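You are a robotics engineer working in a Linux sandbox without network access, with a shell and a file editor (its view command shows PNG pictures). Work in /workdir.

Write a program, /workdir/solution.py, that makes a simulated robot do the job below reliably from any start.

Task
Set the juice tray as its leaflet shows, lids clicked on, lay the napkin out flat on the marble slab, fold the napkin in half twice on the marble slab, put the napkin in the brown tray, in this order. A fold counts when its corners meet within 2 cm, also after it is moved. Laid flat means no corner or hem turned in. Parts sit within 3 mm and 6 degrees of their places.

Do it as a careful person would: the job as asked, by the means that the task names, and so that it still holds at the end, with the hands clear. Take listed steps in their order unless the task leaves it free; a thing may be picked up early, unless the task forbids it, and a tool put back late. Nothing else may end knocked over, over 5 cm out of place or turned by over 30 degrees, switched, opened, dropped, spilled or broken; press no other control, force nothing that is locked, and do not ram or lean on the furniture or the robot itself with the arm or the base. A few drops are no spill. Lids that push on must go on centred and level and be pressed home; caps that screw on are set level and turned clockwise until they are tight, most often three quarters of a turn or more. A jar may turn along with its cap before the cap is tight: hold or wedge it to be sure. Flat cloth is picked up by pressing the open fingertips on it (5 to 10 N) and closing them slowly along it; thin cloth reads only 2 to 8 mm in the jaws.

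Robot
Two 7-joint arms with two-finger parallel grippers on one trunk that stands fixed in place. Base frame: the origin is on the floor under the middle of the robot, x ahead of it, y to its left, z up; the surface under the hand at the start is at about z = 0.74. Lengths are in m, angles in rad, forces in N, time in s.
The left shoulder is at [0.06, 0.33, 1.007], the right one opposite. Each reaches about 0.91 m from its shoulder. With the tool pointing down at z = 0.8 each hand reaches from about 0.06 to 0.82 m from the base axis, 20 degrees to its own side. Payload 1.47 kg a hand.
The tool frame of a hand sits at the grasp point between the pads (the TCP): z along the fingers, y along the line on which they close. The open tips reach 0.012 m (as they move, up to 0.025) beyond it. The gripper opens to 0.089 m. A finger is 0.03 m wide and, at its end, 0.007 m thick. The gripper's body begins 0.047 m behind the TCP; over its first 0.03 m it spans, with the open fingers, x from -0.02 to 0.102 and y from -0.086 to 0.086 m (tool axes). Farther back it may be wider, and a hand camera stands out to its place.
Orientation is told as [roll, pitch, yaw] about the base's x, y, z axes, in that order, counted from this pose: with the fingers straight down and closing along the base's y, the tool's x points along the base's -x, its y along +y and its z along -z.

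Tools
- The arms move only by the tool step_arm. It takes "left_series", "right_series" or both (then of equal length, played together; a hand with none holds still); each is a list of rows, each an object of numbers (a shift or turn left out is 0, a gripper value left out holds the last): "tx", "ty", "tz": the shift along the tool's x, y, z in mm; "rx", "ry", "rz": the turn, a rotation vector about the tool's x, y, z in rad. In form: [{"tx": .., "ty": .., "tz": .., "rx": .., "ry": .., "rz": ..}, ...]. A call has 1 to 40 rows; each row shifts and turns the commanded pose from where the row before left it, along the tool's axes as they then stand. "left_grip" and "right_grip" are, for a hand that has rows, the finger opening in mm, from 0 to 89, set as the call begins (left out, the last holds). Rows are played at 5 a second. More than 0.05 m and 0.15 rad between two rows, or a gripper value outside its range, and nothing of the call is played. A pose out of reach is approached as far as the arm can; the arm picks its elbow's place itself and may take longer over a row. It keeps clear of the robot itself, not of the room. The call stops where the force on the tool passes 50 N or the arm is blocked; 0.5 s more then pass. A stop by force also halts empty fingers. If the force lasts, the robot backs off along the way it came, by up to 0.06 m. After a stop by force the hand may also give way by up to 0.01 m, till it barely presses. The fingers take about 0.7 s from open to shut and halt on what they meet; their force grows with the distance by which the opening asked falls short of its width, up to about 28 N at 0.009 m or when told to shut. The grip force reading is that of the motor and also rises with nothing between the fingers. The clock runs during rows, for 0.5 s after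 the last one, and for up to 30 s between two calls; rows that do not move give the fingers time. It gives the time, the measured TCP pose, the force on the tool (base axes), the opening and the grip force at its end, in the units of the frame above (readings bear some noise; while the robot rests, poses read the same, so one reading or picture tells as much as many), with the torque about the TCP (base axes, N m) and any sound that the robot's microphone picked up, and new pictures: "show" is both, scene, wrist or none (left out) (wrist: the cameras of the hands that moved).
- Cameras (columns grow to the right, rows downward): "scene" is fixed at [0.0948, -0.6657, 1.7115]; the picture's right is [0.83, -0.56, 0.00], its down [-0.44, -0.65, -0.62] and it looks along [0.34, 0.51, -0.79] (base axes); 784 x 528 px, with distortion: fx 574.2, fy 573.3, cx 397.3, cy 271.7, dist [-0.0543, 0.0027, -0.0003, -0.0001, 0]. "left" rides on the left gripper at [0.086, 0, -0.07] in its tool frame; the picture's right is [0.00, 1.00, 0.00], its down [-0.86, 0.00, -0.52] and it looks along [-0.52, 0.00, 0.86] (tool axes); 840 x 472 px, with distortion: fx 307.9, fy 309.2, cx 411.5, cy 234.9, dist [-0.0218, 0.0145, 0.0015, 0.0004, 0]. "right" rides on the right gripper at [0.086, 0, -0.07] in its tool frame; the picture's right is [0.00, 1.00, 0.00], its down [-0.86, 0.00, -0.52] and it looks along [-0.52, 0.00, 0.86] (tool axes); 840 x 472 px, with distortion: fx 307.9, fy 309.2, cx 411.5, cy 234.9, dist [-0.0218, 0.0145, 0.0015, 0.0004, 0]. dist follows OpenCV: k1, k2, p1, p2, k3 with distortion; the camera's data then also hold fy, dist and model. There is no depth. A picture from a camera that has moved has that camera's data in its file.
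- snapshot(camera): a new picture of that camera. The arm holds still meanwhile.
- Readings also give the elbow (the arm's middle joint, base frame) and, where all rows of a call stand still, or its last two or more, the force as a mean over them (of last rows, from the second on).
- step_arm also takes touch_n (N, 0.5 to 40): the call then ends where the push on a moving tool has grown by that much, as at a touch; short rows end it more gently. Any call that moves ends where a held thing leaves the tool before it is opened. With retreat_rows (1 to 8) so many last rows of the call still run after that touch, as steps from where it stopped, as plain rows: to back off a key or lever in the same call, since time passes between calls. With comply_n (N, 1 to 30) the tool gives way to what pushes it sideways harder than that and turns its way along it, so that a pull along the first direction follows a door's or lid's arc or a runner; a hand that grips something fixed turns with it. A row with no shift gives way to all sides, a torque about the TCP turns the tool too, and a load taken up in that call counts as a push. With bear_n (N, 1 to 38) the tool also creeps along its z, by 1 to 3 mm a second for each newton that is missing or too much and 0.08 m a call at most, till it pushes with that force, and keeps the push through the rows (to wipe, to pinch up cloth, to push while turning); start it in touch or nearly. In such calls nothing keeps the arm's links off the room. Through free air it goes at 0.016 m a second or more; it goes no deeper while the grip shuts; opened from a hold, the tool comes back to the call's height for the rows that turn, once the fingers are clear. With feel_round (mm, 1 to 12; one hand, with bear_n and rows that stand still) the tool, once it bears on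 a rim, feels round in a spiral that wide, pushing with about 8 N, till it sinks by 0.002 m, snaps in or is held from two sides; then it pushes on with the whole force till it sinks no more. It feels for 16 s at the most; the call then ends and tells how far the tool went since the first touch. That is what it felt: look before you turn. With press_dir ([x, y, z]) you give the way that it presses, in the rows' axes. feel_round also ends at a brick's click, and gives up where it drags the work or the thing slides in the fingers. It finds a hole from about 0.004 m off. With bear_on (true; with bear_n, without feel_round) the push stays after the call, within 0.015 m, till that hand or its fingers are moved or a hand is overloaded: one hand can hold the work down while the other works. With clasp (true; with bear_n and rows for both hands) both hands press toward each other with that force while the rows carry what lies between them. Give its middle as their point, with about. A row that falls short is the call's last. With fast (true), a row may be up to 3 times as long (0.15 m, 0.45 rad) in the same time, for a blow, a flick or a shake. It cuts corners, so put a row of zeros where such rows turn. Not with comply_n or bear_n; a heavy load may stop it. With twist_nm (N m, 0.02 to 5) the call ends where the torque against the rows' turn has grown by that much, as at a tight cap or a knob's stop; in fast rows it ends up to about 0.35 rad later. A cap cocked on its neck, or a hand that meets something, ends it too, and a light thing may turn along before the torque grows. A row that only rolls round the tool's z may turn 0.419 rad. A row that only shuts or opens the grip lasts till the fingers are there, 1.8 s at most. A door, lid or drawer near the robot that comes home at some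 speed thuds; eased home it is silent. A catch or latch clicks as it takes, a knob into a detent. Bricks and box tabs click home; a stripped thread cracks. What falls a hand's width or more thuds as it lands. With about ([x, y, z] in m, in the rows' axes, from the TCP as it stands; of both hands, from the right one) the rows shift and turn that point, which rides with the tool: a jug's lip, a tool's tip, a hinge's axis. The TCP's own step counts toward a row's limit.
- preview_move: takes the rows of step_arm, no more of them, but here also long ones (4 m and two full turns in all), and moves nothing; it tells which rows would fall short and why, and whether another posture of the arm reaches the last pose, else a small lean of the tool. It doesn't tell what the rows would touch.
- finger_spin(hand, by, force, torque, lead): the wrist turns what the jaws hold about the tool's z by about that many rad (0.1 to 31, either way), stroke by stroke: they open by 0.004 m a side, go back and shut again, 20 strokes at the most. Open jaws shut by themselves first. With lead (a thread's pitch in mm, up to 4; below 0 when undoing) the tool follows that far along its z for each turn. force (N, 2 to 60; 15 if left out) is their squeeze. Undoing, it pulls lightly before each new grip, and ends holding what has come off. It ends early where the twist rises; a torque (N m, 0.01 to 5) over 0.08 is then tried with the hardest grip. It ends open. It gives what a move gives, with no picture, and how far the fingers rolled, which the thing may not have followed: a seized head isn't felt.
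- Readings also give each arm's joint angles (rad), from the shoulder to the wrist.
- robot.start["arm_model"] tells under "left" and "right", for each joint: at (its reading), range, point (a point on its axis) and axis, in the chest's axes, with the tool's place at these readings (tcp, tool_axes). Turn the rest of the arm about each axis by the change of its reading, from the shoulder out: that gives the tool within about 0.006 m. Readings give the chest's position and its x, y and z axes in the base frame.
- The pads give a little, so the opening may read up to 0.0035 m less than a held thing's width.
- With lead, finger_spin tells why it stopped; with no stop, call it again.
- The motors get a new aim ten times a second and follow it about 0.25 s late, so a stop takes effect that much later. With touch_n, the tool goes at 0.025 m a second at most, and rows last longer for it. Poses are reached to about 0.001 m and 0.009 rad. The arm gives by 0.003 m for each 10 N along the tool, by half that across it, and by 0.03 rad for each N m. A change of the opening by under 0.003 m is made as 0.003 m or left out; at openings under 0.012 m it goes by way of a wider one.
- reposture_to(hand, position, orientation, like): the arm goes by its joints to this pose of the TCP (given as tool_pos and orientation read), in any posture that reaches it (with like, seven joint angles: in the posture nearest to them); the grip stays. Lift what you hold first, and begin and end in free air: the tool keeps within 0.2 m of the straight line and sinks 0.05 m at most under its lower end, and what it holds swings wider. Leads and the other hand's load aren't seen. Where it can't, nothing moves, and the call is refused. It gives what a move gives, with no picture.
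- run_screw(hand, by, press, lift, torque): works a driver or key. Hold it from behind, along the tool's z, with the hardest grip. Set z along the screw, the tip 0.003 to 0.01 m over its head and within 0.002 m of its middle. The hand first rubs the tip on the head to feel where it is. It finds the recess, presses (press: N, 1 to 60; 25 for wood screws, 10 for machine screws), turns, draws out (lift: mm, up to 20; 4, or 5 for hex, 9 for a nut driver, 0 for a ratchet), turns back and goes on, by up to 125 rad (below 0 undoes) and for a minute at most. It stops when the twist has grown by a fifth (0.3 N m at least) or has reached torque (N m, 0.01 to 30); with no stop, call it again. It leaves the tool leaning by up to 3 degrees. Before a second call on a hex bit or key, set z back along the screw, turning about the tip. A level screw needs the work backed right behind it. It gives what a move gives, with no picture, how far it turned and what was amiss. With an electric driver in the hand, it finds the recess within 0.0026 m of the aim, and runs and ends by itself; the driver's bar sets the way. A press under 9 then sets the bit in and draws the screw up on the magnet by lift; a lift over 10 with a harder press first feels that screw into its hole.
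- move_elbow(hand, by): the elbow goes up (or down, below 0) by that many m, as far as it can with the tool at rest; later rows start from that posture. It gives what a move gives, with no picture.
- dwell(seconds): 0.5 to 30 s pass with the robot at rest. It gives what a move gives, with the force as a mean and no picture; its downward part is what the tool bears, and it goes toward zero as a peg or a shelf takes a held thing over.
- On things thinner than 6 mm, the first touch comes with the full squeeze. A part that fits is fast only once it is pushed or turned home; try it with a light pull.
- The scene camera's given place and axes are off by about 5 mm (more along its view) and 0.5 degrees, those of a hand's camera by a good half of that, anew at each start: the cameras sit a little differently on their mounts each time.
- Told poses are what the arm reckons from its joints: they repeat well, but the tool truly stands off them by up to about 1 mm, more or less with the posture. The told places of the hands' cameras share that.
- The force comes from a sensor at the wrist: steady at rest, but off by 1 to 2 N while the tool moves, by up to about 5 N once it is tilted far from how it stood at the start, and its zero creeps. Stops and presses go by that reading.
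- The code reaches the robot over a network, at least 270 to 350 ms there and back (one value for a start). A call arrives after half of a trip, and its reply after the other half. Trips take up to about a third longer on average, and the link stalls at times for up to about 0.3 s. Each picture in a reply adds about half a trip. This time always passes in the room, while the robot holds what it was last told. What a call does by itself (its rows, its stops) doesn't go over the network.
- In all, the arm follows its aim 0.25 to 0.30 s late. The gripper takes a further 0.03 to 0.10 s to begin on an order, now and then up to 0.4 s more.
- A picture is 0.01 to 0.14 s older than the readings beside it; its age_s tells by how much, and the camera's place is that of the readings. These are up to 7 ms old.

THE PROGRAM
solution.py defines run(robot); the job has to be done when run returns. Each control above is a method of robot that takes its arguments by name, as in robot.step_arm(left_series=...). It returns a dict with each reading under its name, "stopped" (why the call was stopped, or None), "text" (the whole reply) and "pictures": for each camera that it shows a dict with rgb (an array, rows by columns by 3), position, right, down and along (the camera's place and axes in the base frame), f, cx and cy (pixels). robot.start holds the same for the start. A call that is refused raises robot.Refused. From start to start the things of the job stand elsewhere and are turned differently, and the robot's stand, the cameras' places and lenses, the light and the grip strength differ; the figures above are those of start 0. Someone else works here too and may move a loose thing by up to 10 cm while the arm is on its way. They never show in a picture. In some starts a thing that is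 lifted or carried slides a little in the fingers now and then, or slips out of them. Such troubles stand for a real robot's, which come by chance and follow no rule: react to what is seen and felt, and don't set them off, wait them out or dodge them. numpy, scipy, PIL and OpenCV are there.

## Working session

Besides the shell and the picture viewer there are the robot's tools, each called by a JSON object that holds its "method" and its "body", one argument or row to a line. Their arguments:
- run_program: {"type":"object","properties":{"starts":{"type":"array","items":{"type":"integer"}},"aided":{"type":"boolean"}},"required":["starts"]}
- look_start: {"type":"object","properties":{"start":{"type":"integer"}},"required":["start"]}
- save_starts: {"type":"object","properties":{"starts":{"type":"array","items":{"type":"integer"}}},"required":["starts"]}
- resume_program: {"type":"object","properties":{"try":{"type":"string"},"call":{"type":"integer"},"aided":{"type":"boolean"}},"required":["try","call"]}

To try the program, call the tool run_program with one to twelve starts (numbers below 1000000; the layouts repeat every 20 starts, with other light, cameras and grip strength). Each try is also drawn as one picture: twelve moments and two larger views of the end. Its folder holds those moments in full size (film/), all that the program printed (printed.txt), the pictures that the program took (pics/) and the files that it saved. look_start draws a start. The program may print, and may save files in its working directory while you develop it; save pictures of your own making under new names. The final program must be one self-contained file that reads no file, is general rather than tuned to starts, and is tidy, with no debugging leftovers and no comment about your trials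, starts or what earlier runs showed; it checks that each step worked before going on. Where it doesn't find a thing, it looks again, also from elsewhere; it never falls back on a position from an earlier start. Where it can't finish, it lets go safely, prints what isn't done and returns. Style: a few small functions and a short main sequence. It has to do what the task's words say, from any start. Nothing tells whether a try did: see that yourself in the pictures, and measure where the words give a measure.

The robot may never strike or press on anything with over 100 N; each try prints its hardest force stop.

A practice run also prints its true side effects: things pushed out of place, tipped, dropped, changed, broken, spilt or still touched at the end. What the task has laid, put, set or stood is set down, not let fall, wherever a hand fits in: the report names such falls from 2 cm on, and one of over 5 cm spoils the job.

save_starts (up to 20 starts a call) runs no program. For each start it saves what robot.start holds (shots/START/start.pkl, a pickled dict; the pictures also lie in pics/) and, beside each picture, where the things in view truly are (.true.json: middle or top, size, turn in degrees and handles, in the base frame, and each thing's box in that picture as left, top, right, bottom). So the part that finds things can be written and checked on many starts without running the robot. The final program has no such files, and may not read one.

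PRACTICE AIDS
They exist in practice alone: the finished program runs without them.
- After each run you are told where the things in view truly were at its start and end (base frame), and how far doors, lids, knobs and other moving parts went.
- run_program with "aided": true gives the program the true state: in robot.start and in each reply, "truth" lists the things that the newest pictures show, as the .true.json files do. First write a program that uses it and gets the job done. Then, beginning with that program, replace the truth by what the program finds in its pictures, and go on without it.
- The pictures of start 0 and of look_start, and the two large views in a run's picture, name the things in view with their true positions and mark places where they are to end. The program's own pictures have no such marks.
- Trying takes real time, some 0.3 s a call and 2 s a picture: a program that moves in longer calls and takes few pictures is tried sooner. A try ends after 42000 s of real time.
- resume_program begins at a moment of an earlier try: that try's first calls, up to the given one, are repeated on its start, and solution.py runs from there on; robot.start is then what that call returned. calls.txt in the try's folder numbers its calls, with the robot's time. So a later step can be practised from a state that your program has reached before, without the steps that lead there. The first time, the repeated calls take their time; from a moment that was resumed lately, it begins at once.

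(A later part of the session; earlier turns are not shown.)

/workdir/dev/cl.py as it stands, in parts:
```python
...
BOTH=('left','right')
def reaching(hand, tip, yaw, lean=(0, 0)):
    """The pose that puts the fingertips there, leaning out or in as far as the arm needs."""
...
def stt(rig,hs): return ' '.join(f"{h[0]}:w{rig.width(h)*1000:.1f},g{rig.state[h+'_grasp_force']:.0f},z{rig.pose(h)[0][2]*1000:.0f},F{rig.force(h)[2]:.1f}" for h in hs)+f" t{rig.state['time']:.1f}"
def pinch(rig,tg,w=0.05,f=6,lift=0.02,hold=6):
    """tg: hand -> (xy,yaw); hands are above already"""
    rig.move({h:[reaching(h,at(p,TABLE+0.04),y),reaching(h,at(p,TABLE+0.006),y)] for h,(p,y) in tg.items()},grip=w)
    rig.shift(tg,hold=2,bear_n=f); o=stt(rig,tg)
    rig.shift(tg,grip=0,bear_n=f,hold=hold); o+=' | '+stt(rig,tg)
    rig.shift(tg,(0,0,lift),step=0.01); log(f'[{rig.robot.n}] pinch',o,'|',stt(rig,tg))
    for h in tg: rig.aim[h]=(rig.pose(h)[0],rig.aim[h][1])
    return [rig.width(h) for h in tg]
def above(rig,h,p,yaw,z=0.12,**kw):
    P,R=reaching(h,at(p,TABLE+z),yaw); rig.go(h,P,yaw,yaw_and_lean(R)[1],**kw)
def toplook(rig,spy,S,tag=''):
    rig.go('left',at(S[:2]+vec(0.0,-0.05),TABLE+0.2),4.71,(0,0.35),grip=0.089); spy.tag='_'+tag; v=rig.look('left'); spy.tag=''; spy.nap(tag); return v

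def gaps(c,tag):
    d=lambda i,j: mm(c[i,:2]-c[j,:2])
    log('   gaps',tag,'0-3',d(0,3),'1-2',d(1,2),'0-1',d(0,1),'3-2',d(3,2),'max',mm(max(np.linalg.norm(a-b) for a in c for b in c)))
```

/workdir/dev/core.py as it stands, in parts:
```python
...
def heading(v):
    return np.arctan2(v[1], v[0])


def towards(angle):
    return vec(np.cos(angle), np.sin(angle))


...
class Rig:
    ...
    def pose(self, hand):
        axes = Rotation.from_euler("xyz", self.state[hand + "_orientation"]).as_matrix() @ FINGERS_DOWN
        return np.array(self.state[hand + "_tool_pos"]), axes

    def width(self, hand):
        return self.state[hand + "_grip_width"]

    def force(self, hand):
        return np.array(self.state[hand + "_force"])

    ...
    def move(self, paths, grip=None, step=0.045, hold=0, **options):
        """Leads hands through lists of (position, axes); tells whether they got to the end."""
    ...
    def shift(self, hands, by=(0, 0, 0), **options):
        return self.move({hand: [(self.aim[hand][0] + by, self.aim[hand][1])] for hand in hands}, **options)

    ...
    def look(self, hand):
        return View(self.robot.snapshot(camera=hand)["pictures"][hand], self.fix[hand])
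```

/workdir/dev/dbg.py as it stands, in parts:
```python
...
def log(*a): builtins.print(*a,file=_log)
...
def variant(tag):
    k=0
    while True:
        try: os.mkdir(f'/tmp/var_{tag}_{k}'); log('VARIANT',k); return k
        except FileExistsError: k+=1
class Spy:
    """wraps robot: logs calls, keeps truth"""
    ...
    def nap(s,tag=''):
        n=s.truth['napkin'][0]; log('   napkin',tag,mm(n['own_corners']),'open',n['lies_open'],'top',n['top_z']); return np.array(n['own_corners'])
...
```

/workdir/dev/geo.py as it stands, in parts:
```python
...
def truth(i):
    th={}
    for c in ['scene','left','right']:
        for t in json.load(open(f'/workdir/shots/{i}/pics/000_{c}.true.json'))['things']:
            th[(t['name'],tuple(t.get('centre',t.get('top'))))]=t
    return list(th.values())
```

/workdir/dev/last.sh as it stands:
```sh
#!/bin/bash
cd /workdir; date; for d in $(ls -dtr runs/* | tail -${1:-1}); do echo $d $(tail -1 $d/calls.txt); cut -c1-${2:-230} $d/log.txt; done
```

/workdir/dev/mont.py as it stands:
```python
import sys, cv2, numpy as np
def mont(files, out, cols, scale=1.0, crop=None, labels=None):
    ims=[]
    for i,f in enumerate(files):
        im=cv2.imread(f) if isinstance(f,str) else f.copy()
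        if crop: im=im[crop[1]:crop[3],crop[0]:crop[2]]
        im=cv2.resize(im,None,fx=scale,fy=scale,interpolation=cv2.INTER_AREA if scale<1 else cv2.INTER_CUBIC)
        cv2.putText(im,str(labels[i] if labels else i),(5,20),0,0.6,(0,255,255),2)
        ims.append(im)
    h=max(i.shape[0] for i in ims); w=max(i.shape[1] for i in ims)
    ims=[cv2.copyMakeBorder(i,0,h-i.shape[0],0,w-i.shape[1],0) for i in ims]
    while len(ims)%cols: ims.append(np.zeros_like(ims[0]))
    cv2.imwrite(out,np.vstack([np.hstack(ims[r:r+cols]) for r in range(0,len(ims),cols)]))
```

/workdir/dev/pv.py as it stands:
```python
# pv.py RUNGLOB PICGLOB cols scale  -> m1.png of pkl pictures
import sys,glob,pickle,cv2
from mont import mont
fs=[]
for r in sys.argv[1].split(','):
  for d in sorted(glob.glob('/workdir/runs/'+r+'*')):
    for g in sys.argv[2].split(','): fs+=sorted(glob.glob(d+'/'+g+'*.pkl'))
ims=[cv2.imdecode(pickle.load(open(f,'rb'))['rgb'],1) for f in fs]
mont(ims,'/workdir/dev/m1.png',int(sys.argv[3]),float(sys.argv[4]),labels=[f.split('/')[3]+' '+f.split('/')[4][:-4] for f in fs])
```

{"method": "resume_program", "body": {
  "try": "017_start7",
  "call": 37,
  "aided": true
}}

```text
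start 7: the program ran to its end; ended at 154 s after 27 calls; force stops 0; side effects: none; picture: runs/019_start7/film.png
truly, at the start (base frame, m): white spice shaker middle [0.487, -0.423, 0.767], turned 169.0 degrees; green juice cup middle [0.209, -0.042, 0.782], turned 42.0 degrees; steel straw middle [0.387, -0.398, 0.82], turned -82.0 degrees; orange juice cup middle [0.252, -0.136, 0.782], turned -69.0 degrees; steel straw middle [0.431, -0.392, 0.82], turned -82.0 degrees; green cup lid middle [0.287, -0.329, 0.754], turned -74.0 degrees; orange cup lid middle [0.235, -0.245, 0.754], turned -88.0 degrees; napkin middle [0.519, 0.201, 0.755], its own corners [[0.593, 0.254, 0.757], [0.625, 0.206, 0.741], [0.556, 0.066, 0.747], [0.391, 0.229, 0.741]], 41% lying open; marble slab top [0.365, 0.175, 0.74], turned -90.0 degrees; brown tray top [0.445, -0.135, 0.746], turned -90.0 degrees; brown tray middle [0.445, -0.19, 0.751], turned -90.0 degrees; steel straw holder middle [0.409, -0.395, 0.762], turned -82.0 degrees; leaflet middle [0.707, -0.221, 0.873], turned -83.0 degrees; green pusher middle [0.42, -0.51, 0.781], turned -90.0 degrees; black pulp beaker middle [0.255, -0.472, 0.767], turned -90.0 degrees; green froth sieve middle [0.34, -0.505, 0.752], turned -90.0 degrees
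truly, at the end (base frame, m): white spice shaker middle [0.487, -0.423, 0.767], turned 169.0 degrees; green juice cup middle [0.209, -0.042, 0.782], turned 42.0 degrees; steel straw middle [0.387, -0.398, 0.82], turned -82.0 degrees; orange juice cup middle [0.252, -0.136, 0.782], turned -69.0 degrees; steel straw middle [0.431, -0.392, 0.82], turned -82.0 degrees; green cup lid middle [0.287, -0.329, 0.754], turned -74.0 degrees; orange cup lid middle [0.235, -0.245, 0.754], turned -88.0 degrees; napkin middle [0.373, 0.173, 0.751], its own corners [[0.521, 0.157, 0.741], [0.423, 0.202, 0.741], [0.274, 0.231, 0.741], [0.349, 0.293, 0.754]], 46% lying open; marble slab top [0.365, 0.175, 0.74], turned -90.0 degrees; brown tray top [0.445, -0.135, 0.746], turned -90.0 degrees; brown tray middle [0.445, -0.19, 0.751], turned -90.0 degrees; steel straw holder middle [0.409, -0.395, 0.762], turned -82.0 degrees; black pulp beaker middle [0.255, -0.472, 0.767], turned -90.0 degrees; green froth sieve middle [0.34, -0.505, 0.752], turned -90.0 degrees; green pusher middle [0.42, -0.51, 0.781], turned -90.0 degrees
```

```bash
cd /workdir && dev/last.sh 1 330; cd dev; python pv.py 019 p 2 0.8
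```

```text
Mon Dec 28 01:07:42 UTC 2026
runs/019_start7 64 153.9 s snapshot
   napkin  [[425,319,741],[446,47,742],[435,29,746],[454,288,755]] open 0.52 top 0.758
l:w0.0,g21,z767,F1.0 t104.2
l:w0.0,g20,z767,F2.9 t106.1 [-0.2  0.5  2.9]
   napkin  [[444,305,741],[444,35,742],[431,18,746],[470,273,754]] open 0.53 top 0.758
   gaps drag 0-3 [-26,32] 1-2 [13,17] 0-1 [0,270] 3-2 [39,255] max 287
l:w0.0,g20,z767,F6.4 t111.9
l:w0.0,g20,z767,F5.4 t113.6 [-0.7  0.9  5.4]
   napkin  [[460,295,741],[441,24,742],[428,9,746],[483,261,755]] open 0.52 top 0.758
   gaps drag 0-3 [-23,34] 1-2 [13,15] 0-1 [19,271] 3-2 [55,252] max 288
   napkin drag [[460,295,741],[441,24,742],[428,9,746],[483,261,755]] open 0.52 top 0.758
[17] pinch l:w56.1,g2,z764,F10.9 t123.9 | l:w3.2,g4,z767,F7.8 t131.0 | l:w2.1,g25,z782,F0.0 t132.8
   napkin  [[485,255,835],[419,272,798],[283,260,741],[408,294,755]] open 0.19 top 0.928
   gaps hang 0-3 [77,-39] 1-2 [136,12] 0-1 [66,-17] 3-2 [125,34] max 223
   napkin  [[514,145,741],[422,201,741],[274,230,741],[350,292,754]] open 0.43 top 0.786
   napkin fold2 [[521,157,741],[423,202,741],[274,231,741],[349,293,754]] open 0.46 top 0.785
   napkin  [[521,157,741],[423,202,741],[274,231,741],[349,293,754]] open 0.46 top 0.785
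   gaps fold2 0-3 [172,-136] 1-2 [149,-29] 0-1 [98,-45] 3-2 [75,62] max 258
call 27
```

View /workdir/dev/m1.png

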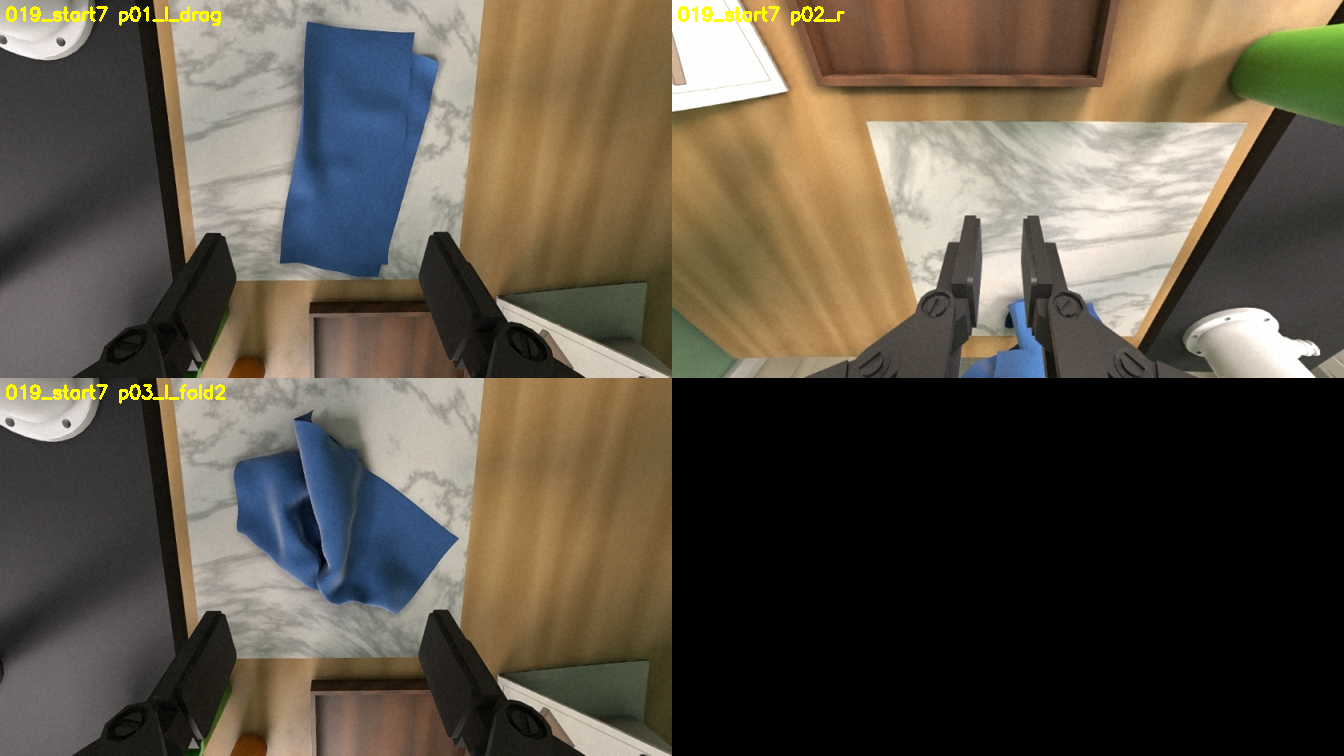

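```bash
cd /workdir
python - <<'E'
s=open('/workdir/dev/cl.py').read()
a=s.index('def pinch'); b=s.index('def above')
s=s[:a]+'''def reach_of_tips(w): return 0.025-0.013*(max(w-0.02,0)/0.069)**2.2
def pinch(rig,tg,w=0.05,f=6,lift=0.02,mid=0.014,z=0.0):
    """tg: hand -> (xy,yaw); hands are above already"""
    low=TABLE+z+0.006-(0.025-reach_of_tips(w))
    rig.move({h:[reaching(h,at(p,low+0.03),y),reaching(h,at(p,low),y)] for h,(p,y) in tg.items()},grip=w)
    rig.shift(tg,hold=3,bear_n=f); o=stt(rig,tg)
    rig.shift(tg,grip=mid,bear_n=f,hold=2); o+=' | '+stt(rig,tg)
    rig.shift(tg,grip=0,hold=2); o+=' | '+stt(rig,tg)
    rig.shift(tg,(0,0,lift),step=0.01); log(f'[{rig.robot.n}] pinch',w,f,o,'|',stt(rig,tg))
    for h in tg: rig.aim[h]=(rig.pose(h)[0],rig.aim[h][1])
    return [rig.width(h) for h in tg]
'''+s[b:]
open('/workdir/dev/cl.py','w').write(s)
E
cat > solution.py <<'E'
import sys; sys.path.insert(0,'/workdir/dev')
from cl import *
def run(robot):
    spy=Spy(robot,False); rig=Rig(spy); h='left'
    w,f=[(0.07,8),(0.089,8),(0.055,10)][variant('a20')]
    S=vec(0.365,0.175)
    c=spy.nap()[:,:2]
    p=c.mean(0)+vec(-0.06,0)
    above(rig,h,p,3.14+0.03)
    pinch(rig,{h:(p,3.14+0.03)},w=w,f=f,z=0.003)
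    rig.move({h:[reaching(h,at(p,TABLE+0.14),3.14),reaching(h,at(p+vec(0,0.13),TABLE+0.15),3.14)]},step=0.025,hold=3); gaps(spy.nap(),'hang'); log(stt(rig,[h]))
    rig.go('right',at(p+vec(0.0,-0.13),TABLE+0.1),1.57,(0,0.5)); rig.look('right'); above(rig,'right',S+vec(-0.1,-0.4),1.57,0.22)
    k=w/2-0.025
    rig.move({h:[reaching(h,at(p+vec(0,y),TABLE+z),3.14,(0,l)) for y,z,l in [(0.12,0.125-k,0),(0.07,0.095-k,0.15),(0.01,0.05-k/2,0.35),(-0.04,0.016,0.55)]]},step=0.02); spy.nap()
    rig.shift([h],grip=0.02,hold=1)
    rig.shift([h],(0,-0.03-k,0.018+k/2),step=0.02); rig.shift([h],(0,0,0.07))
    toplook(rig,spy,S,'fold2'); c=spy.nap(); gaps(c,'fold2')
E
```

```text
(no output)
```

{"method": "resume_program", "body": {
  "try": "017_start7",
  "call": 37,
  "aided": true
}}

```text
start 7: the program ran to its end; ended at 134 s after 16 calls; force stops 0; side effects: none; picture: runs/020_start7/film.png
truly, at the start (base frame, m): white spice shaker middle [0.487, -0.423, 0.767], turned 169.0 degrees; green juice cup middle [0.209, -0.042, 0.782], turned 42.0 degrees; steel straw middle [0.387, -0.398, 0.82], turned -82.0 degrees; orange juice cup middle [0.252, -0.136, 0.782], turned -69.0 degrees; steel straw middle [0.431, -0.392, 0.82], turned -82.0 degrees; green cup lid middle [0.287, -0.329, 0.754], turned -74.0 degrees; orange cup lid middle [0.235, -0.245, 0.754], turned -88.0 degrees; napkin middle [0.519, 0.201, 0.755], its own corners [[0.593, 0.254, 0.757], [0.625, 0.206, 0.741], [0.556, 0.066, 0.747], [0.391, 0.229, 0.741]], 41% lying open; marble slab top [0.365, 0.175, 0.74], turned -90.0 degrees; brown tray top [0.445, -0.135, 0.746], turned -90.0 degrees; brown tray middle [0.445, -0.19, 0.751], turned -90.0 degrees; steel straw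 holder middle [0.409, -0.395, 0.762], turned -82.0 degrees; leaflet middle [0.707, -0.221, 0.873], turned -83.0 degrees; green pusher middle [0.42, -0.51, 0.781], turned -90.0 degrees; black pulp beaker middle [0.255, -0.472, 0.767], turned -90.0 degrees; green froth sieve middle [0.34, -0.505, 0.752], turned -90.0 degrees
truly, at the end (base frame, m): white spice shaker middle [0.487, -0.423, 0.767], turned 169.0 degrees; green juice cup middle [0.209, -0.042, 0.782], turned 42.0 degrees; steel straw middle [0.387, -0.398, 0.82], turned -82.0 degrees; orange juice cup middle [0.252, -0.136, 0.782], turned -69.0 degrees; steel straw middle [0.431, -0.392, 0.82], turned -82.0 degrees; green cup lid middle [0.287, -0.329, 0.754], turned -74.0 degrees; orange cup lid middle [0.235, -0.245, 0.754], turned -88.0 degrees; napkin middle [0.386, 0.177, 0.75], its own corners [[0.456, 0.242, 0.747], [0.434, 0.216, 0.741], [0.438, 0.217, 0.741], [0.453, 0.248, 0.749]], 27% lying open; marble slab top [0.365, 0.175, 0.74], turned -90.0 degrees; brown tray top [0.445, -0.135, 0.746], turned -90.0 degrees; brown tray middle [0.445, -0.19, 0.751], turned -90.0 degrees; steel straw holder middle [0.409, -0.395, 0.762], turned -82.0 degrees; black pulp beaker middle [0.255, -0.472, 0.767], turned -90.0 degrees; green froth sieve middle [0.34, -0.505, 0.752], turned -90.0 degrees; green pusher middle [0.42, -0.51, 0.781], turned -90.0 degrees; red feed hopper middle [0.515, -0.525, 0.76], turned -90.0 degrees
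```

{"method": "resume_program", "body": {
  "try": "017_start7",
  "call": 37,
  "aided": true
}}

```text
start 7: the program ran to its end; ended at 138 s after 16 calls; force stops 0; side effects: none; picture: runs/021_start7/film.png
truly, at the start (base frame, m): white spice shaker middle [0.487, -0.423, 0.767], turned 169.0 degrees; green juice cup middle [0.209, -0.042, 0.782], turned 42.0 degrees; steel straw middle [0.387, -0.398, 0.82], turned -82.0 degrees; orange juice cup middle [0.252, -0.136, 0.782], turned -69.0 degrees; steel straw middle [0.431, -0.392, 0.82], turned -82.0 degrees; green cup lid middle [0.287, -0.329, 0.754], turned -74.0 degrees; orange cup lid middle [0.235, -0.245, 0.754], turned -88.0 degrees; napkin middle [0.519, 0.201, 0.755], its own corners [[0.593, 0.254, 0.757], [0.625, 0.206, 0.741], [0.556, 0.066, 0.747], [0.391, 0.229, 0.741]], 41% lying open; marble slab top [0.365, 0.175, 0.74], turned -90.0 degrees; brown tray top [0.445, -0.135, 0.746], turned -90.0 degrees; brown tray middle [0.445, -0.19, 0.751], turned -90.0 degrees; steel straw holder middle [0.409, -0.395, 0.762], turned -82.0 degrees; leaflet middle [0.707, -0.221, 0.873], turned -83.0 degrees; green pusher middle [0.42, -0.51, 0.781], turned -90.0 degrees; black pulp beaker middle [0.255, -0.472, 0.767], turned -90.0 degrees; green froth sieve middle [0.34, -0.505, 0.752], turned -90.0 degrees
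truly, at the end (base frame, m): white spice shaker middle [0.487, -0.423, 0.767], turned 169.0 degrees; green juice cup middle [0.209, -0.042, 0.782], turned 42.0 degrees; steel straw middle [0.387, -0.398, 0.82], turned -82.0 degrees; orange juice cup middle [0.252, -0.136, 0.782], turned -69.0 degrees; steel straw middle [0.431, -0.392, 0.82], turned -82.0 degrees; green cup lid middle [0.287, -0.329, 0.754], turned -74.0 degrees; orange cup lid middle [0.235, -0.245, 0.754], turned -88.0 degrees; napkin middle [0.378, 0.161, 0.748], its own corners [[0.425, 0.234, 0.749], [0.393, 0.154, 0.741], [0.45, 0.218, 0.741], [0.444, 0.225, 0.751]], 25% lying open; marble slab top [0.365, 0.175, 0.74], turned -90.0 degrees; brown tray top [0.445, -0.135, 0.746], turned -90.0 degrees; brown tray middle [0.445, -0.19, 0.751], turned -90.0 degrees; steel straw holder middle [0.409, -0.395, 0.762], turned -82.0 degrees; black pulp beaker middle [0.255, -0.472, 0.767], turned -90.0 degrees; green froth sieve middle [0.34, -0.505, 0.752], turned -90.0 degrees; green pusher middle [0.42, -0.51, 0.781], turned -90.0 degrees; red feed hopper middle [0.515, -0.525, 0.76], turned -90.0 degrees
```

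{"method": "resume_program", "body": {
  "try": "017_start7",
  "call": 37,
  "aided": true
}}

```text
start 7: the program ran to its end; ended at 136 s after 16 calls; force stops 0; side effects: none; picture: runs/022_start7/film.png
truly, at the start (base frame, m): white spice shaker middle [0.487, -0.423, 0.767], turned 169.0 degrees; green juice cup middle [0.209, -0.042, 0.782], turned 42.0 degrees; steel straw middle [0.387, -0.398, 0.82], turned -82.0 degrees; orange juice cup middle [0.252, -0.136, 0.782], turned -69.0 degrees; steel straw middle [0.431, -0.392, 0.82], turned -82.0 degrees; green cup lid middle [0.287, -0.329, 0.754], turned -74.0 degrees; orange cup lid middle [0.235, -0.245, 0.754], turned -88.0 degrees; napkin middle [0.519, 0.201, 0.755], its own corners [[0.593, 0.254, 0.757], [0.625, 0.206, 0.741], [0.556, 0.066, 0.747], [0.391, 0.229, 0.741]], 41% lying open; marble slab top [0.365, 0.175, 0.74], turned -90.0 degrees; brown tray top [0.445, -0.135, 0.746], turned -90.0 degrees; brown tray middle [0.445, -0.19, 0.751], turned -90.0 degrees; steel straw holder middle [0.409, -0.395, 0.762], turned -82.0 degrees; leaflet middle [0.707, -0.221, 0.873], turned -83.0 degrees; green pusher middle [0.42, -0.51, 0.781], turned -90.0 degrees; black pulp beaker middle [0.255, -0.472, 0.767], turned -90.0 degrees; green froth sieve middle [0.34, -0.505, 0.752], turned -90.0 degrees
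truly, at the end (base frame, m): white spice shaker middle [0.487, -0.423, 0.767], turned 169.0 degrees; green juice cup middle [0.209, -0.042, 0.782], turned 42.0 degrees; steel straw middle [0.387, -0.398, 0.82], turned -82.0 degrees; orange juice cup middle [0.252, -0.136, 0.782], turned -69.0 degrees; steel straw middle [0.431, -0.392, 0.82], turned -82.0 degrees; green cup lid middle [0.287, -0.329, 0.754], turned -74.0 degrees; orange cup lid middle [0.235, -0.245, 0.754], turned -88.0 degrees; napkin middle [0.384, 0.177, 0.749], its own corners [[0.449, 0.239, 0.749], [0.433, 0.191, 0.741], [0.446, 0.239, 0.741], [0.45, 0.244, 0.751]], 26% lying open; marble slab top [0.365, 0.175, 0.74], turned -90.0 degrees; brown tray top [0.445, -0.135, 0.746], turned -90.0 degrees; brown tray middle [0.445, -0.19, 0.751], turned -90.0 degrees; steel straw holder middle [0.409, -0.395, 0.762], turned -82.0 degrees; black pulp beaker middle [0.255, -0.472, 0.767], turned -90.0 degrees; green froth sieve middle [0.34, -0.505, 0.752], turned -90.0 degrees; green pusher middle [0.42, -0.51, 0.781], turned -90.0 degrees; red feed hopper middle [0.515, -0.525, 0.76], turned -90.0 degrees
```

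```bash
cd /workdir && dev/last.sh 3 330; cd dev; python pv.py 020,021,022 p 2 0.7
```

```text
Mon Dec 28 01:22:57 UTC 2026
runs/020_start7 53 133.3 s snapshot
VARIANT 0
   napkin  [[425,319,741],[446,47,742],[435,29,746],[454,288,755]] open 0.52 top 0.758
[6] pinch 0.07 8 l:w71.6,g3,z760,F10.4 t105.1 | l:w14.5,g2,z767,F7.4 t108.5 | l:w12.4,g23,z767,F8.9 t110.2 | l:w3.2,g6,z783,F0.4 t112.0
   napkin  [[457,322,786],[426,278,792],[439,289,771],[443,313,772]] open 0.11 top 0.919
   gaps hang 0-3 [14,9] 1-2 [-13,-11] 0-1 [31,44] 3-2 [4,24] max 54
l:w2.7,g6,z916,F-0.5 t115.7
   napkin  [[456,239,746],[434,215,741],[438,216,741],[453,245,749]] open 0.25 top 0.784
   napkin fold2 [[456,242,747],[434,216,741],[438,217,741],[453,248,749]] open 0.27 top 0.771
   napkin  [[456,242,747],[434,216,741],[438,217,741],[453,248,749]] open 0.27 top 0.771
   gaps fold2 0-3 [3,-6] 1-2 [-4,-1] 0-1 [22,26] 3-2 [15,31] max 38
runs/021_start7 53 138.0 s snapshot
VARIANT 1
   napkin  [[425,319,741],[446,47,742],[435,29,746],[454,288,755]] open 0.52 top 0.758
[6] pinch 0.089 8 l:w89.2,g1,z754,F10.5 t105.3 | l:w13.7,g2,z767,F7.4 t108.8 | l:w5.3,g5,z767,F6.8 t115.1 | l:w2.3,g24,z783,F-0.4 t116.9
   napkin  [[423,325,789],[438,277,810],[447,273,804],[440,331,802]] open 0.1 top 0.929
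   gaps hang 0-3 [-17,-6] 1-2 [-9,4] 0-1 [-15,48] 3-2 [-7,58] max 59
l:w2.3,g25,z916,F-0.5 t120.6
   napkin  [[426,234,749],[392,155,741],[450,217,741],[444,225,751]] open 0.23 top 0.789
   napkin fold2 [[425,234,749],[393,154,741],[450,218,741],[444,225,751]] open 0.25 top 0.777
   napkin  [[425,234,749],[393,154,741],[450,218,741],[444,225,751]] open 0.25 top 0.777
   gaps fold2 0-3 [-19,9] 1-2 [-57,-64] 0-1 [32,80] 3-2 [-6,7] max 88
runs/022_start7 53 135.9 s snapshot
VARIANT 2
   napkin  [[425,319,741],[446,47,742],[435,29,746],[454,288,755]] open 0.52 top 0.758
[6] pinch 0.055 10 l:w56.5,g3,z764,F13.0 t105.1 | l:w14.1,g2,z767,F9.6 t107.5 | l:w4.8,g3,z767,F9.4 t113.8 | l:w2.3,g24,z781,F-0.2 t115.1
   napkin  [[447,319,784],[442,276,795],[443,297,775],[444,316,774]] open 0.09 top 0.918
   gaps hang 0-3 [3,3] 1-2 [-1,-21] 0-1 [5,43] 3-2 [1,19] max 45
l:w2.3,g25,z915,F-0.3 t118.8
   napkin  [[449,238,749],[433,191,741],[446,239,741],[450,243,751]] open 0.24 top 0.782
   napkin fold2 [[449,239,749],[433,191,741],[446,239,741],[450,244,751]] open 0.26 top 0.772
   napkin  [[449,239,749],[433,191,741],[446,239,741],[450,244,751]] open 0.26 top 0.772
   gaps fold2 0-3 [-1,-5] 1-2 [-13,-48] 0-1 [16,48] 3-2 [4,5] max 57
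```

View /workdir/dev/m1.png

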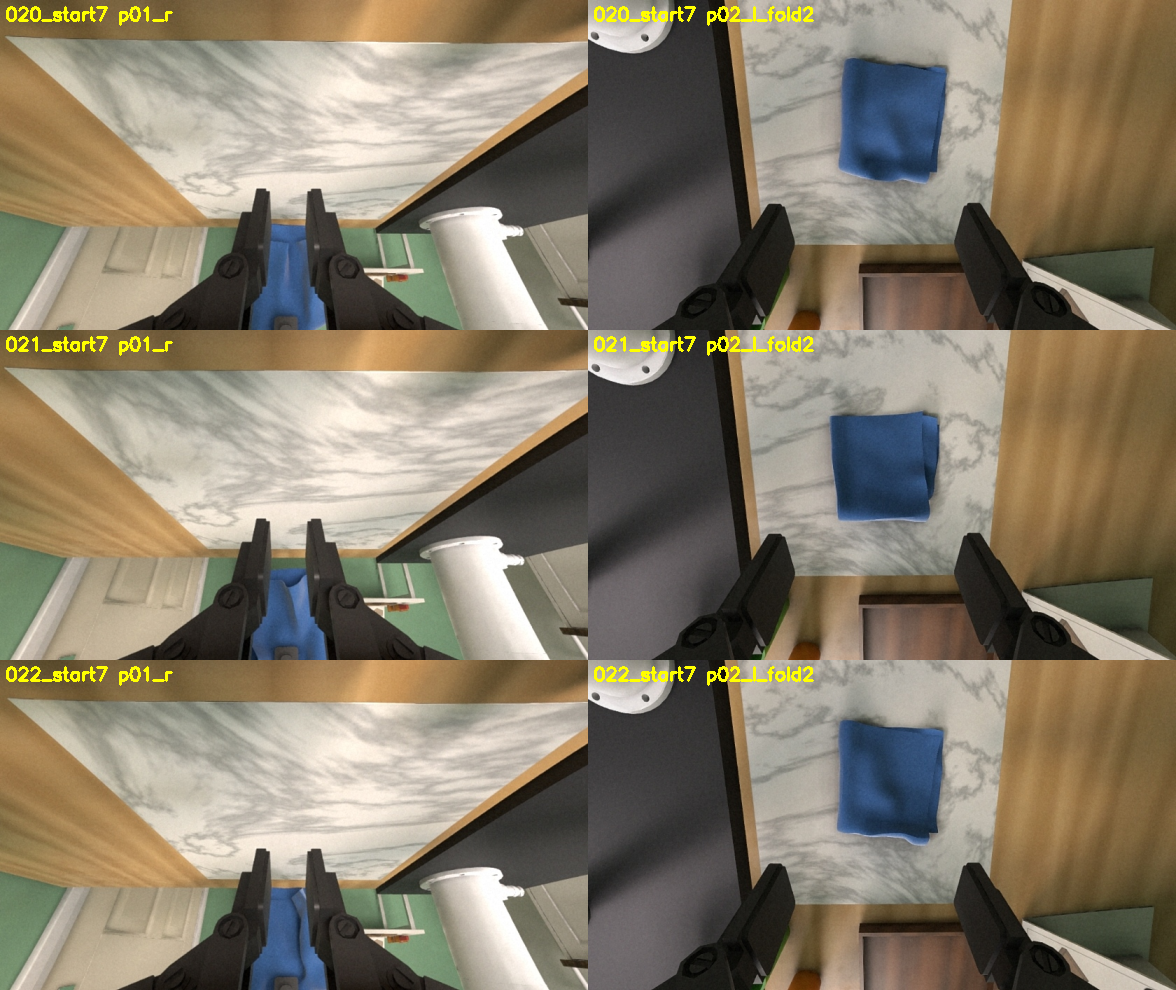

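```bash
cd /workdir
python - <<'E'
s=open('/workdir/dev/cl.py').read()
a=s.index('def pinch'); b=s.index('def above')
s=s[:a]+'''def pinch(rig,tg,w=0.05,f=8,lift=0.02,mid=0.0045,z=0.0):
    """tg: hand -> (xy,yaw); hands are above already"""
    low=TABLE+z+0.006-(0.025-reach_of_tips(w))
    rig.move({h:[reaching(h,at(p,low+0.03),y),reaching(h,at(p,low),y)] for h,(p,y) in tg.items()},grip=w)
    rig.shift(tg,hold=3,bear_n=f); o=stt(rig,tg)
    weak=list(tg)
    for k in range(3):
        rig.shift(weak,grip=mid,bear_n=f if k==0 else 4,hold=2); o+=' | '+stt(rig,weak)
        rig.shift(weak,grip=0,hold=1); o+=' | '+stt(rig,weak)
        weak=[h for h in tg if rig.state[h+'_grasp_force']<15 or rig.width(h)>0.006]
        if not weak: break
    rig.shift(tg,(0,0,lift),step=0.01); log(f'[{rig.robot.n}] pinch',w,f,o,'|',stt(rig,tg))
    for h in tg: rig.aim[h]=(rig.pose(h)[0],rig.aim[h][1])
    return [rig.width(h) for h in tg]
'''+s[b:]
open('/workdir/dev/cl.py','w').write(s)
E
cat > solution.py <<'E'
import sys; sys.path.insert(0,'/workdir/dev')
from cl import *
def run(robot):
    spy=Spy(robot,False); rig=Rig(spy); var=variant('a23')
    S=np.array(spy.truth['marble slab'][0]['top'])[:2]; c=spy.nap()[:,:2]
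    W=0.048; IN=0.036
    d=heading(c[2]-c[3])+0.75
    p=c[3]+IN*towards(d); yl=d+np.pi/2
    above(rig,'left',p,yl)
    pinch(rig,{'left':(p,yl)},W)
    YL,YR=0.785,2.356
    rig.move({'left':[reaching('left',at(p,TABLE+0.05),yl),reaching('left',at(S+vec(-0.08,0.12),TABLE+0.05),YL)]},step=0.025)
    above(rig,'right',S+vec(0.0,-0.15),1.57,0.2); rig.look('right'); c=spy.nap()[:,:2]
    d=heading(c[1]-c[2])+0.75; p=c[2]+IN*towards(d); yr=d+np.pi/2
    above(rig,'right',p,yr)
    pinch(rig,{'right':(p,yr)},W)
    def hem(x,h,half,lean=0): return {'left':reaching('left',at(S+vec(x,half),TABLE+h),YL,(lean,-lean)),'right':reaching('right',at(S+vec(x,-half),TABLE+h),YR,(lean,lean))}
    def path(pts):
        ps=[hem(*q) for q in pts]; return {h:[q[h] for q in ps] for h in BOTH}
    rig.move(path([(-0.03,0.12,0.095),(0.05,0.22,0.095),(0.1,0.29,0.095),(0.19,0.29,0.095)]),step=0.025,hold=3); spy.nap()
    for half in (0.10,0.105,0.11):
        rig.move(path([(0.19,0.29,half)]),hold=2); t=(rig.force('right')-rig.force('left'))[1]/2; log(half,t)
        if t>1.2: break
    spy.nap('hang'); log('call',spy.n)
    lay=[(0.19,0.25,half),(0.14,0.225,half),(0.09,0.18,half),(0,0.08,half)]
    out={'left':vec(-1,1,0)*0.707,'right':vec(-1,-1,0)*0.707}
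    if var==0:
        rig.move(path(lay+[(-0.05,0.035,half),(-0.08,0.015,half),(-0.085,0.005,half)]),step=0.02)
        rig.shift(BOTH,hold=3,bear_n=3); spy.nap('down')
        for g in (0.017,0.034,0.05):
            rig.move({h:[(rig.aim[h][0]+0.01*out[h],rig.aim[h][1])] for h in BOTH},grip=g,step=0.005,bear_n=3); log(stt(rig,BOTH),rig.force('left'))
    else:
        lean=[0,0,0.35][var]
        rig.move(path(lay+[(-0.08,0.035,half,lean)]),step=0.02); spy.nap('down')
        rig.move({h:[(rig.aim[h][0]+0.03*out[h],rig.aim[h][1])] for h in BOTH},grip=0.05,step=0.01)
    rig.shift(BOTH,(0,0,0.08))
    above(rig,'right',S+vec(-0.1,-0.4),1.57,0.22)
    toplook(rig,spy,S,'flat')
E
```

```text
(no output)
```

{"method": "run_program", "body": {
  "starts": [0,8,15],
  "aided": true
}}

```text
start 0: the program ran to its end; ended at 60 s after 25 calls; force stops 0; side effects: none; picture: runs/023_start0/film.png
truly, at the start (base frame, m): white spice shaker middle [0.586, -0.488, 0.767], turned -118.0 degrees; green juice cup middle [0.37, -0.088, 0.782], turned 124.0 degrees; steel straw middle [0.481, -0.467, 0.82], turned -89.0 degrees; orange juice cup middle [0.328, -0.184, 0.782], turned -84.0 degrees; steel straw middle [0.525, -0.466, 0.82], turned -89.0 degrees; green cup lid middle [0.36, -0.432, 0.754], turned -97.0 degrees; orange cup lid middle [0.386, -0.344, 0.754], turned 5.0 degrees; napkin middle [0.685, 0.177, 0.759], its own corners [[0.785, 0.207, 0.744], [0.773, 0.114, 0.741], [0.644, 0.035, 0.741], [0.612, 0.262, 0.741]], 40% lying open; marble slab top [0.465, 0.125, 0.74], turned -90.0 degrees; brown tray top [0.545, -0.185, 0.746], turned -90.0 degrees; clear shot beaker middle [0.355, -0.607, 0.767], turned -90.0 degrees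; clear juicing bowl middle [0.38, -0.75, 0.767], turned -90.0 degrees; black pulp beaker middle [0.355, -0.522, 0.767], turned -90.0 degrees; orange shaft seal middle [0.455, -0.635, 0.746], turned -90.0 degrees; green froth sieve middle [0.44, -0.555, 0.752], turned -90.0 degrees; white wiper cage middle [0.37, -0.905, 0.771], turned -70.0 degrees
truly, at the end (base frame, m): white spice shaker middle [0.586, -0.488, 0.767], turned -118.0 degrees; green juice cup middle [0.37, -0.088, 0.782], turned 124.0 degrees; steel straw middle [0.481, -0.467, 0.82], turned -89.0 degrees; orange juice cup middle [0.328, -0.184, 0.782], turned -84.0 degrees; steel straw middle [0.525, -0.466, 0.82], turned -89.0 degrees; green cup lid middle [0.36, -0.432, 0.754], turned -97.0 degrees; orange cup lid middle [0.386, -0.344, 0.754], turned 5.0 degrees; napkin middle [0.462, 0.113, 0.744], its own corners [[0.588, 0.255, 0.741], [0.601, -0.017, 0.741], [0.343, -0.018, 0.741], [0.373, 0.244, 0.741]], 88% lying open; marble slab top [0.465, 0.125, 0.74], turned -90.0 degrees; brown tray top [0.545, -0.185, 0.746], turned -90.0 degrees; brown tray middle [0.545, -0.24, 0.751], turned -90.0 degrees; black pulp beaker middle [0.355, -0.522, 0.767], turned -90.0 degrees; steel straw holder middle [0.503, -0.467, 0.762], turned -89.0 degrees; green froth sieve middle [0.44, -0.555, 0.752], turned -90.0 degrees; green pusher middle [0.52, -0.56, 0.781], turned -90.0 degrees; clear shot beaker middle [0.355, -0.607, 0.767], turned -90.0 degrees

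start 8: the program ran to its end; ended at 71 s after 28 calls; force stops 0; side effects: none; picture: runs/023_start8/film.png
truly, at the start (base frame, m): white spice shaker middle [0.615, -0.302, 0.767], turned -12.0 degrees; green juice cup middle [0.361, -0.009, 0.782], turned 137.0 degrees; steel straw middle [0.512, -0.303, 0.82], turned -102.0 degrees; orange juice cup middle [0.327, -0.109, 0.782], turned -176.0 degrees; steel straw middle [0.555, -0.312, 0.82], turned -102.0 degrees; green cup lid middle [0.323, -0.262, 0.754], turned 59.0 degrees; orange cup lid middle [0.434, -0.326, 0.754], turned -9.0 degrees; napkin middle [0.651, 0.337, 0.755], its own corners [[0.705, 0.415, 0.751], [0.761, 0.356, 0.741], [0.705, 0.202, 0.741], [0.531, 0.348, 0.741]], 41% lying open; marble slab top [0.465, 0.275, 0.74], turned -90.0 degrees; brown tray top [0.545, -0.035, 0.746], turned -90.0 degrees; black pulp beaker middle [0.355, -0.372, 0.767], turned -90.0 degrees; steel straw holder middle [0.534, -0.308, 0.762], turned -102.0 degrees; green froth sieve middle [0.44, -0.405, 0.752], turned -90.0 degrees; green pusher middle [0.52, -0.41, 0.781], turned -90.0 degrees; brown tray middle [0.545, -0.09, 0.751], turned -90.0 degrees; clear shot beaker middle [0.355, -0.457, 0.767], turned -90.0 degrees
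truly, at the end (base frame, m): white spice shaker middle [0.615, -0.302, 0.767], turned -12.0 degrees; green juice cup middle [0.361, -0.009, 0.782], turned 137.0 degrees; orange juice cup middle [0.327, -0.109, 0.782], turned -176.0 degrees; steel straw middle [0.555, -0.312, 0.82], turned -102.0 degrees; green cup lid middle [0.323, -0.262, 0.754], turned 59.0 degrees; orange cup lid middle [0.434, -0.326, 0.754], turned -9.0 degrees; napkin middle [0.461, 0.266, 0.742], its own corners [[0.581, 0.414, 0.741], [0.608, 0.144, 0.741], [0.338, 0.128, 0.742], [0.384, 0.387, 0.741]], 91% lying open; marble slab top [0.465, 0.275, 0.74], turned -90.0 degrees; brown tray top [0.545, -0.035, 0.746], turned -90.0 degrees; brown tray middle [0.545, -0.09, 0.751], turned -90.0 degrees; black pulp beaker middle [0.355, -0.372, 0.767], turned -90.0 degrees; steel straw holder middle [0.534, -0.308, 0.762], turned -102.0 degrees; green froth sieve middle [0.44, -0.405, 0.752], turned -90.0 degrees; clear shot beaker middle [0.355, -0.457, 0.767], turned -90.0 degrees; orange shaft seal middle [0.455, -0.485, 0.746], turned -90.0 degrees

start 15: the program ran to its end; ended at 83 s after 31 calls; force stops 0; side effects: none; picture: runs/023_start15/film.png
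truly, at the start (base frame, m): white spice shaker middle [0.505, -0.441, 0.767], turned 113.0 degrees; green juice cup middle [0.383, -0.034, 0.782], turned -99.0 degrees; steel straw middle [0.601, -0.429, 0.82], turned -82.0 degrees; orange juice cup middle [0.399, -0.115, 0.782], turned 3.0 degrees; steel straw middle [0.645, -0.423, 0.82], turned -82.0 degrees; green cup lid middle [0.423, -0.346, 0.754], turned -79.0 degrees; orange cup lid middle [0.414, -0.206, 0.754], turned 169.0 degrees; napkin middle [0.783, 0.226, 0.756], its own corners [[0.875, 0.277, 0.749], [0.891, 0.218, 0.754], [0.746, 0.089, 0.783], [0.693, 0.288, 0.741]], 38% lying open; marble slab top [0.515, 0.175, 0.74], turned -90.0 degrees; brown tray top [0.595, -0.135, 0.746], turned -90.0 degrees; clear shot beaker middle [0.405, -0.557, 0.767], turned -90.0 degrees; clear juicing bowl middle [0.43, -0.7, 0.767], turned -90.0 degrees; black pulp beaker middle [0.405, -0.472, 0.767], turned -90.0 degrees; white wiper cage middle [0.42, -0.855, 0.771], turned -70.0 degrees; orange shaft seal middle [0.505, -0.585, 0.746], turned -90.0 degrees; green froth sieve middle [0.49, -0.505, 0.752], turned -90.0 degrees
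truly, at the end (base frame, m): green juice cup middle [0.37, -0.057, 0.782], turned -87.0 degrees; steel straw middle [0.601, -0.429, 0.82], turned -82.0 degrees; orange juice cup middle [0.399, -0.115, 0.782], turned 3.0 degrees; steel straw middle [0.645, -0.423, 0.82], turned -82.0 degrees; green cup lid middle [0.423, -0.346, 0.754], turned -79.0 degrees; orange cup lid middle [0.414, -0.206, 0.754], turned 169.0 degrees; napkin middle [0.507, 0.159, 0.743], its own corners [[0.636, 0.302, 0.741], [0.644, 0.028, 0.741], [0.377, 0.033, 0.741], [0.407, 0.289, 0.741]], 90% lying open; marble slab top [0.515, 0.175, 0.74], turned -90.0 degrees; brown tray top [0.595, -0.135, 0.746], turned -90.0 degrees; brown tray middle [0.595, -0.19, 0.751], turned -90.0 degrees; black pulp beaker middle [0.405, -0.472, 0.767], turned -90.0 degrees; steel straw holder middle [0.623, -0.426, 0.762], turned -82.0 degrees; green pusher middle [0.57, -0.51, 0.781], turned -90.0 degrees; clear shot beaker middle [0.405, -0.557, 0.767], turned -90.0 degrees; leaflet middle [0.881, -0.091, 0.873], turned -92.0 degrees; orange shaft seal middle [0.505, -0.585, 0.746], turned -90.0 degrees
```

```bash
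cd /workdir && dev/last.sh 3 330; cd dev; python pv.py 023 p 2 0.7
```

```text
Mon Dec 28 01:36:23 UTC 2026
runs/023_start0 25 59.7 s snapshot
VARIANT 1
   napkin  [[785,207,744],[773,114,741],[644,35,741],[612,262,741]] open 0.4 top 0.801
[6] pinch 0.048 8 l:w48.9,g2,z765,F8.0 t6.5 | l:w4.1,g0,z768,F7.5 t9.2 | l:w1.9,g28,z767,F7.5 t10.6 | l:w1.9,g28,z782,F0.3 t11.9
   napkin  [[554,343,741],[654,249,741],[481,35,741],[381,252,774]] open 0.66 top 0.806
[15] pinch 0.048 8 r:w48.3,g1,z765,F8.2 t26.6 | r:w4.3,g3,z767,F7.4 t29.3 | r:w1.9,g28,z767,F7.9 t30.9 | r:w1.9,g28,z781,F0.1 t32.2
   napkin  [[670,230,805],[661,-33,823],[653,27,1029],[651,225,1013]] open 0.16 top 1.045
0.1 0.15
0.105 -0.1
0.11 0.05
   napkin hang [[683,228,806],[671,-36,820],[653,12,1028],[654,237,1012]] open 0.15 top 1.045
call 19
   napkin down [[587,255,741],[601,-17,741],[382,12,774],[382,239,757]] open 0.82 top 0.791
   napkin flat [[588,255,741],[601,-17,741],[343,-18,741],[373,244,741]] open 0.88 top 0.775
runs/023_start8 28 70.6 s snapshot
VARIANT 0
   napkin  [[705,415,751],[761,356,741],[705,202,741],[531,348,741]] open 0.41 top 0.79
[6] pinch 0.048 8 l:w47.6,g2,z764,F8.5 t7.4 | l:w4.0,g0,z766,F8.3 t10.6 | l:w2.0,g28,z766,F8.0 t12.2 | l:w2.0,g28,z781,F0.2 t13.5
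   napkin  [[555,480,741],[671,354,741],[462,178,741],[383,401,774]] open 0.71 top 0.807
[15] pinch 0.048 8 r:w48.0,g1,z765,F7.8 t32.2 | r:w4.8,g0,z767,F8.1 t35.3 | r:w2.0,g28,z767,F8.1 t36.8 | r:w2.0,g28,z780,F-0.2 t38.1
   napkin  [[678,376,806],[657,129,821],[655,182,1025],[651,376,1014]] open 0.17 top 1.047
0.1 0.0
0.105 -0.04999999999999999
0.11 0.1
   napkin hang [[683,377,806],[667,121,820],[655,167,1025],[654,388,1014]] open 0.17 top 1.047
call 19
   napkin down [[588,409,741],[606,139,741],[377,164,741],[395,381,741]] open 0.86 top 0.762
l:w17.2,g0,z769,F0.8 r:w16.8,g0,z767,F3.6 t56.4 [-0.2 -0.6  0.8]
l:w34.4,g0,z767,F1.8 r:w34.0,g0,z767,F2.2 t57.8 [ 0.6 -0.6  1.8]
l:w50.4,g0,z766,F0.6 r:w50.0,g0,z765,F0.2 t59.1 [-0.1 -0.5  0.6]
   napkin flat [[581,414,741],[608,144,741],[338,128,742],[384,387,741]] open 0.91 top 0.762
runs/023_start15 31 83.0 s snapshot
VARIANT 2
   napkin  [[875,277,749],[891,218,754],[746,89,783],[693,288,741]] open 0.38 top 0.801
[10] pinch 0.048 8 l:w48.8,g1,z764,F7.8 t5.6 | l:w4.7,g4,z766,F8.5 t8.1 | l:w4.7,g4,z766,F8.6 t14.1 | l:w4.3,g3,z766,F4.6 t15.6 | l:w4.3,g3,z766,F4.7 t21.6 | l:w4.3,g2,z766,F3.2 t23.1 | l:w2.0,g25,z766,F3.8 t24.5 | l:w2.0,g25,z783,F-0.3 t25.8
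   napkin  [[592,386,741],[683,244,741],[452,94,741],[427,306,782]] open 0.65 top 0.816
[21] pinch 0.048 8 r:w48.4,g1,z765,F7.6 t42.2 | r:w2.7,g3,z767,F7.9 t44.4 | r:w2.7,g3,z767,F8.0 t50.5 | r:w4.3,g0,z767,F4.5 t52.0 | r:w2.0,g25,z767,F3.5 t53.4 | r:w2.0,g25,z784,F-0.4 t54.6
   napkin  [[693,304,823],[707,52,826],[706,78,1026],[697,281,1020]] open 0.2 top 1.053
0.1 0.8
0.105 1.2
0.11 0.8500000000000001
   napkin hang [[739,277,807],[714,15,825],[706,63,1026],[698,291,1017]] open 0.18 top 1.046
call 25
   napkin down [[637,302,741],[640,28,741],[436,64,770],[432,289,759]] open 0.83 top 0.789
   napkin flat [[636,302,741],[644,28,741],[377,33,741],[407,289,741]] open 0.9 top 0.774
```

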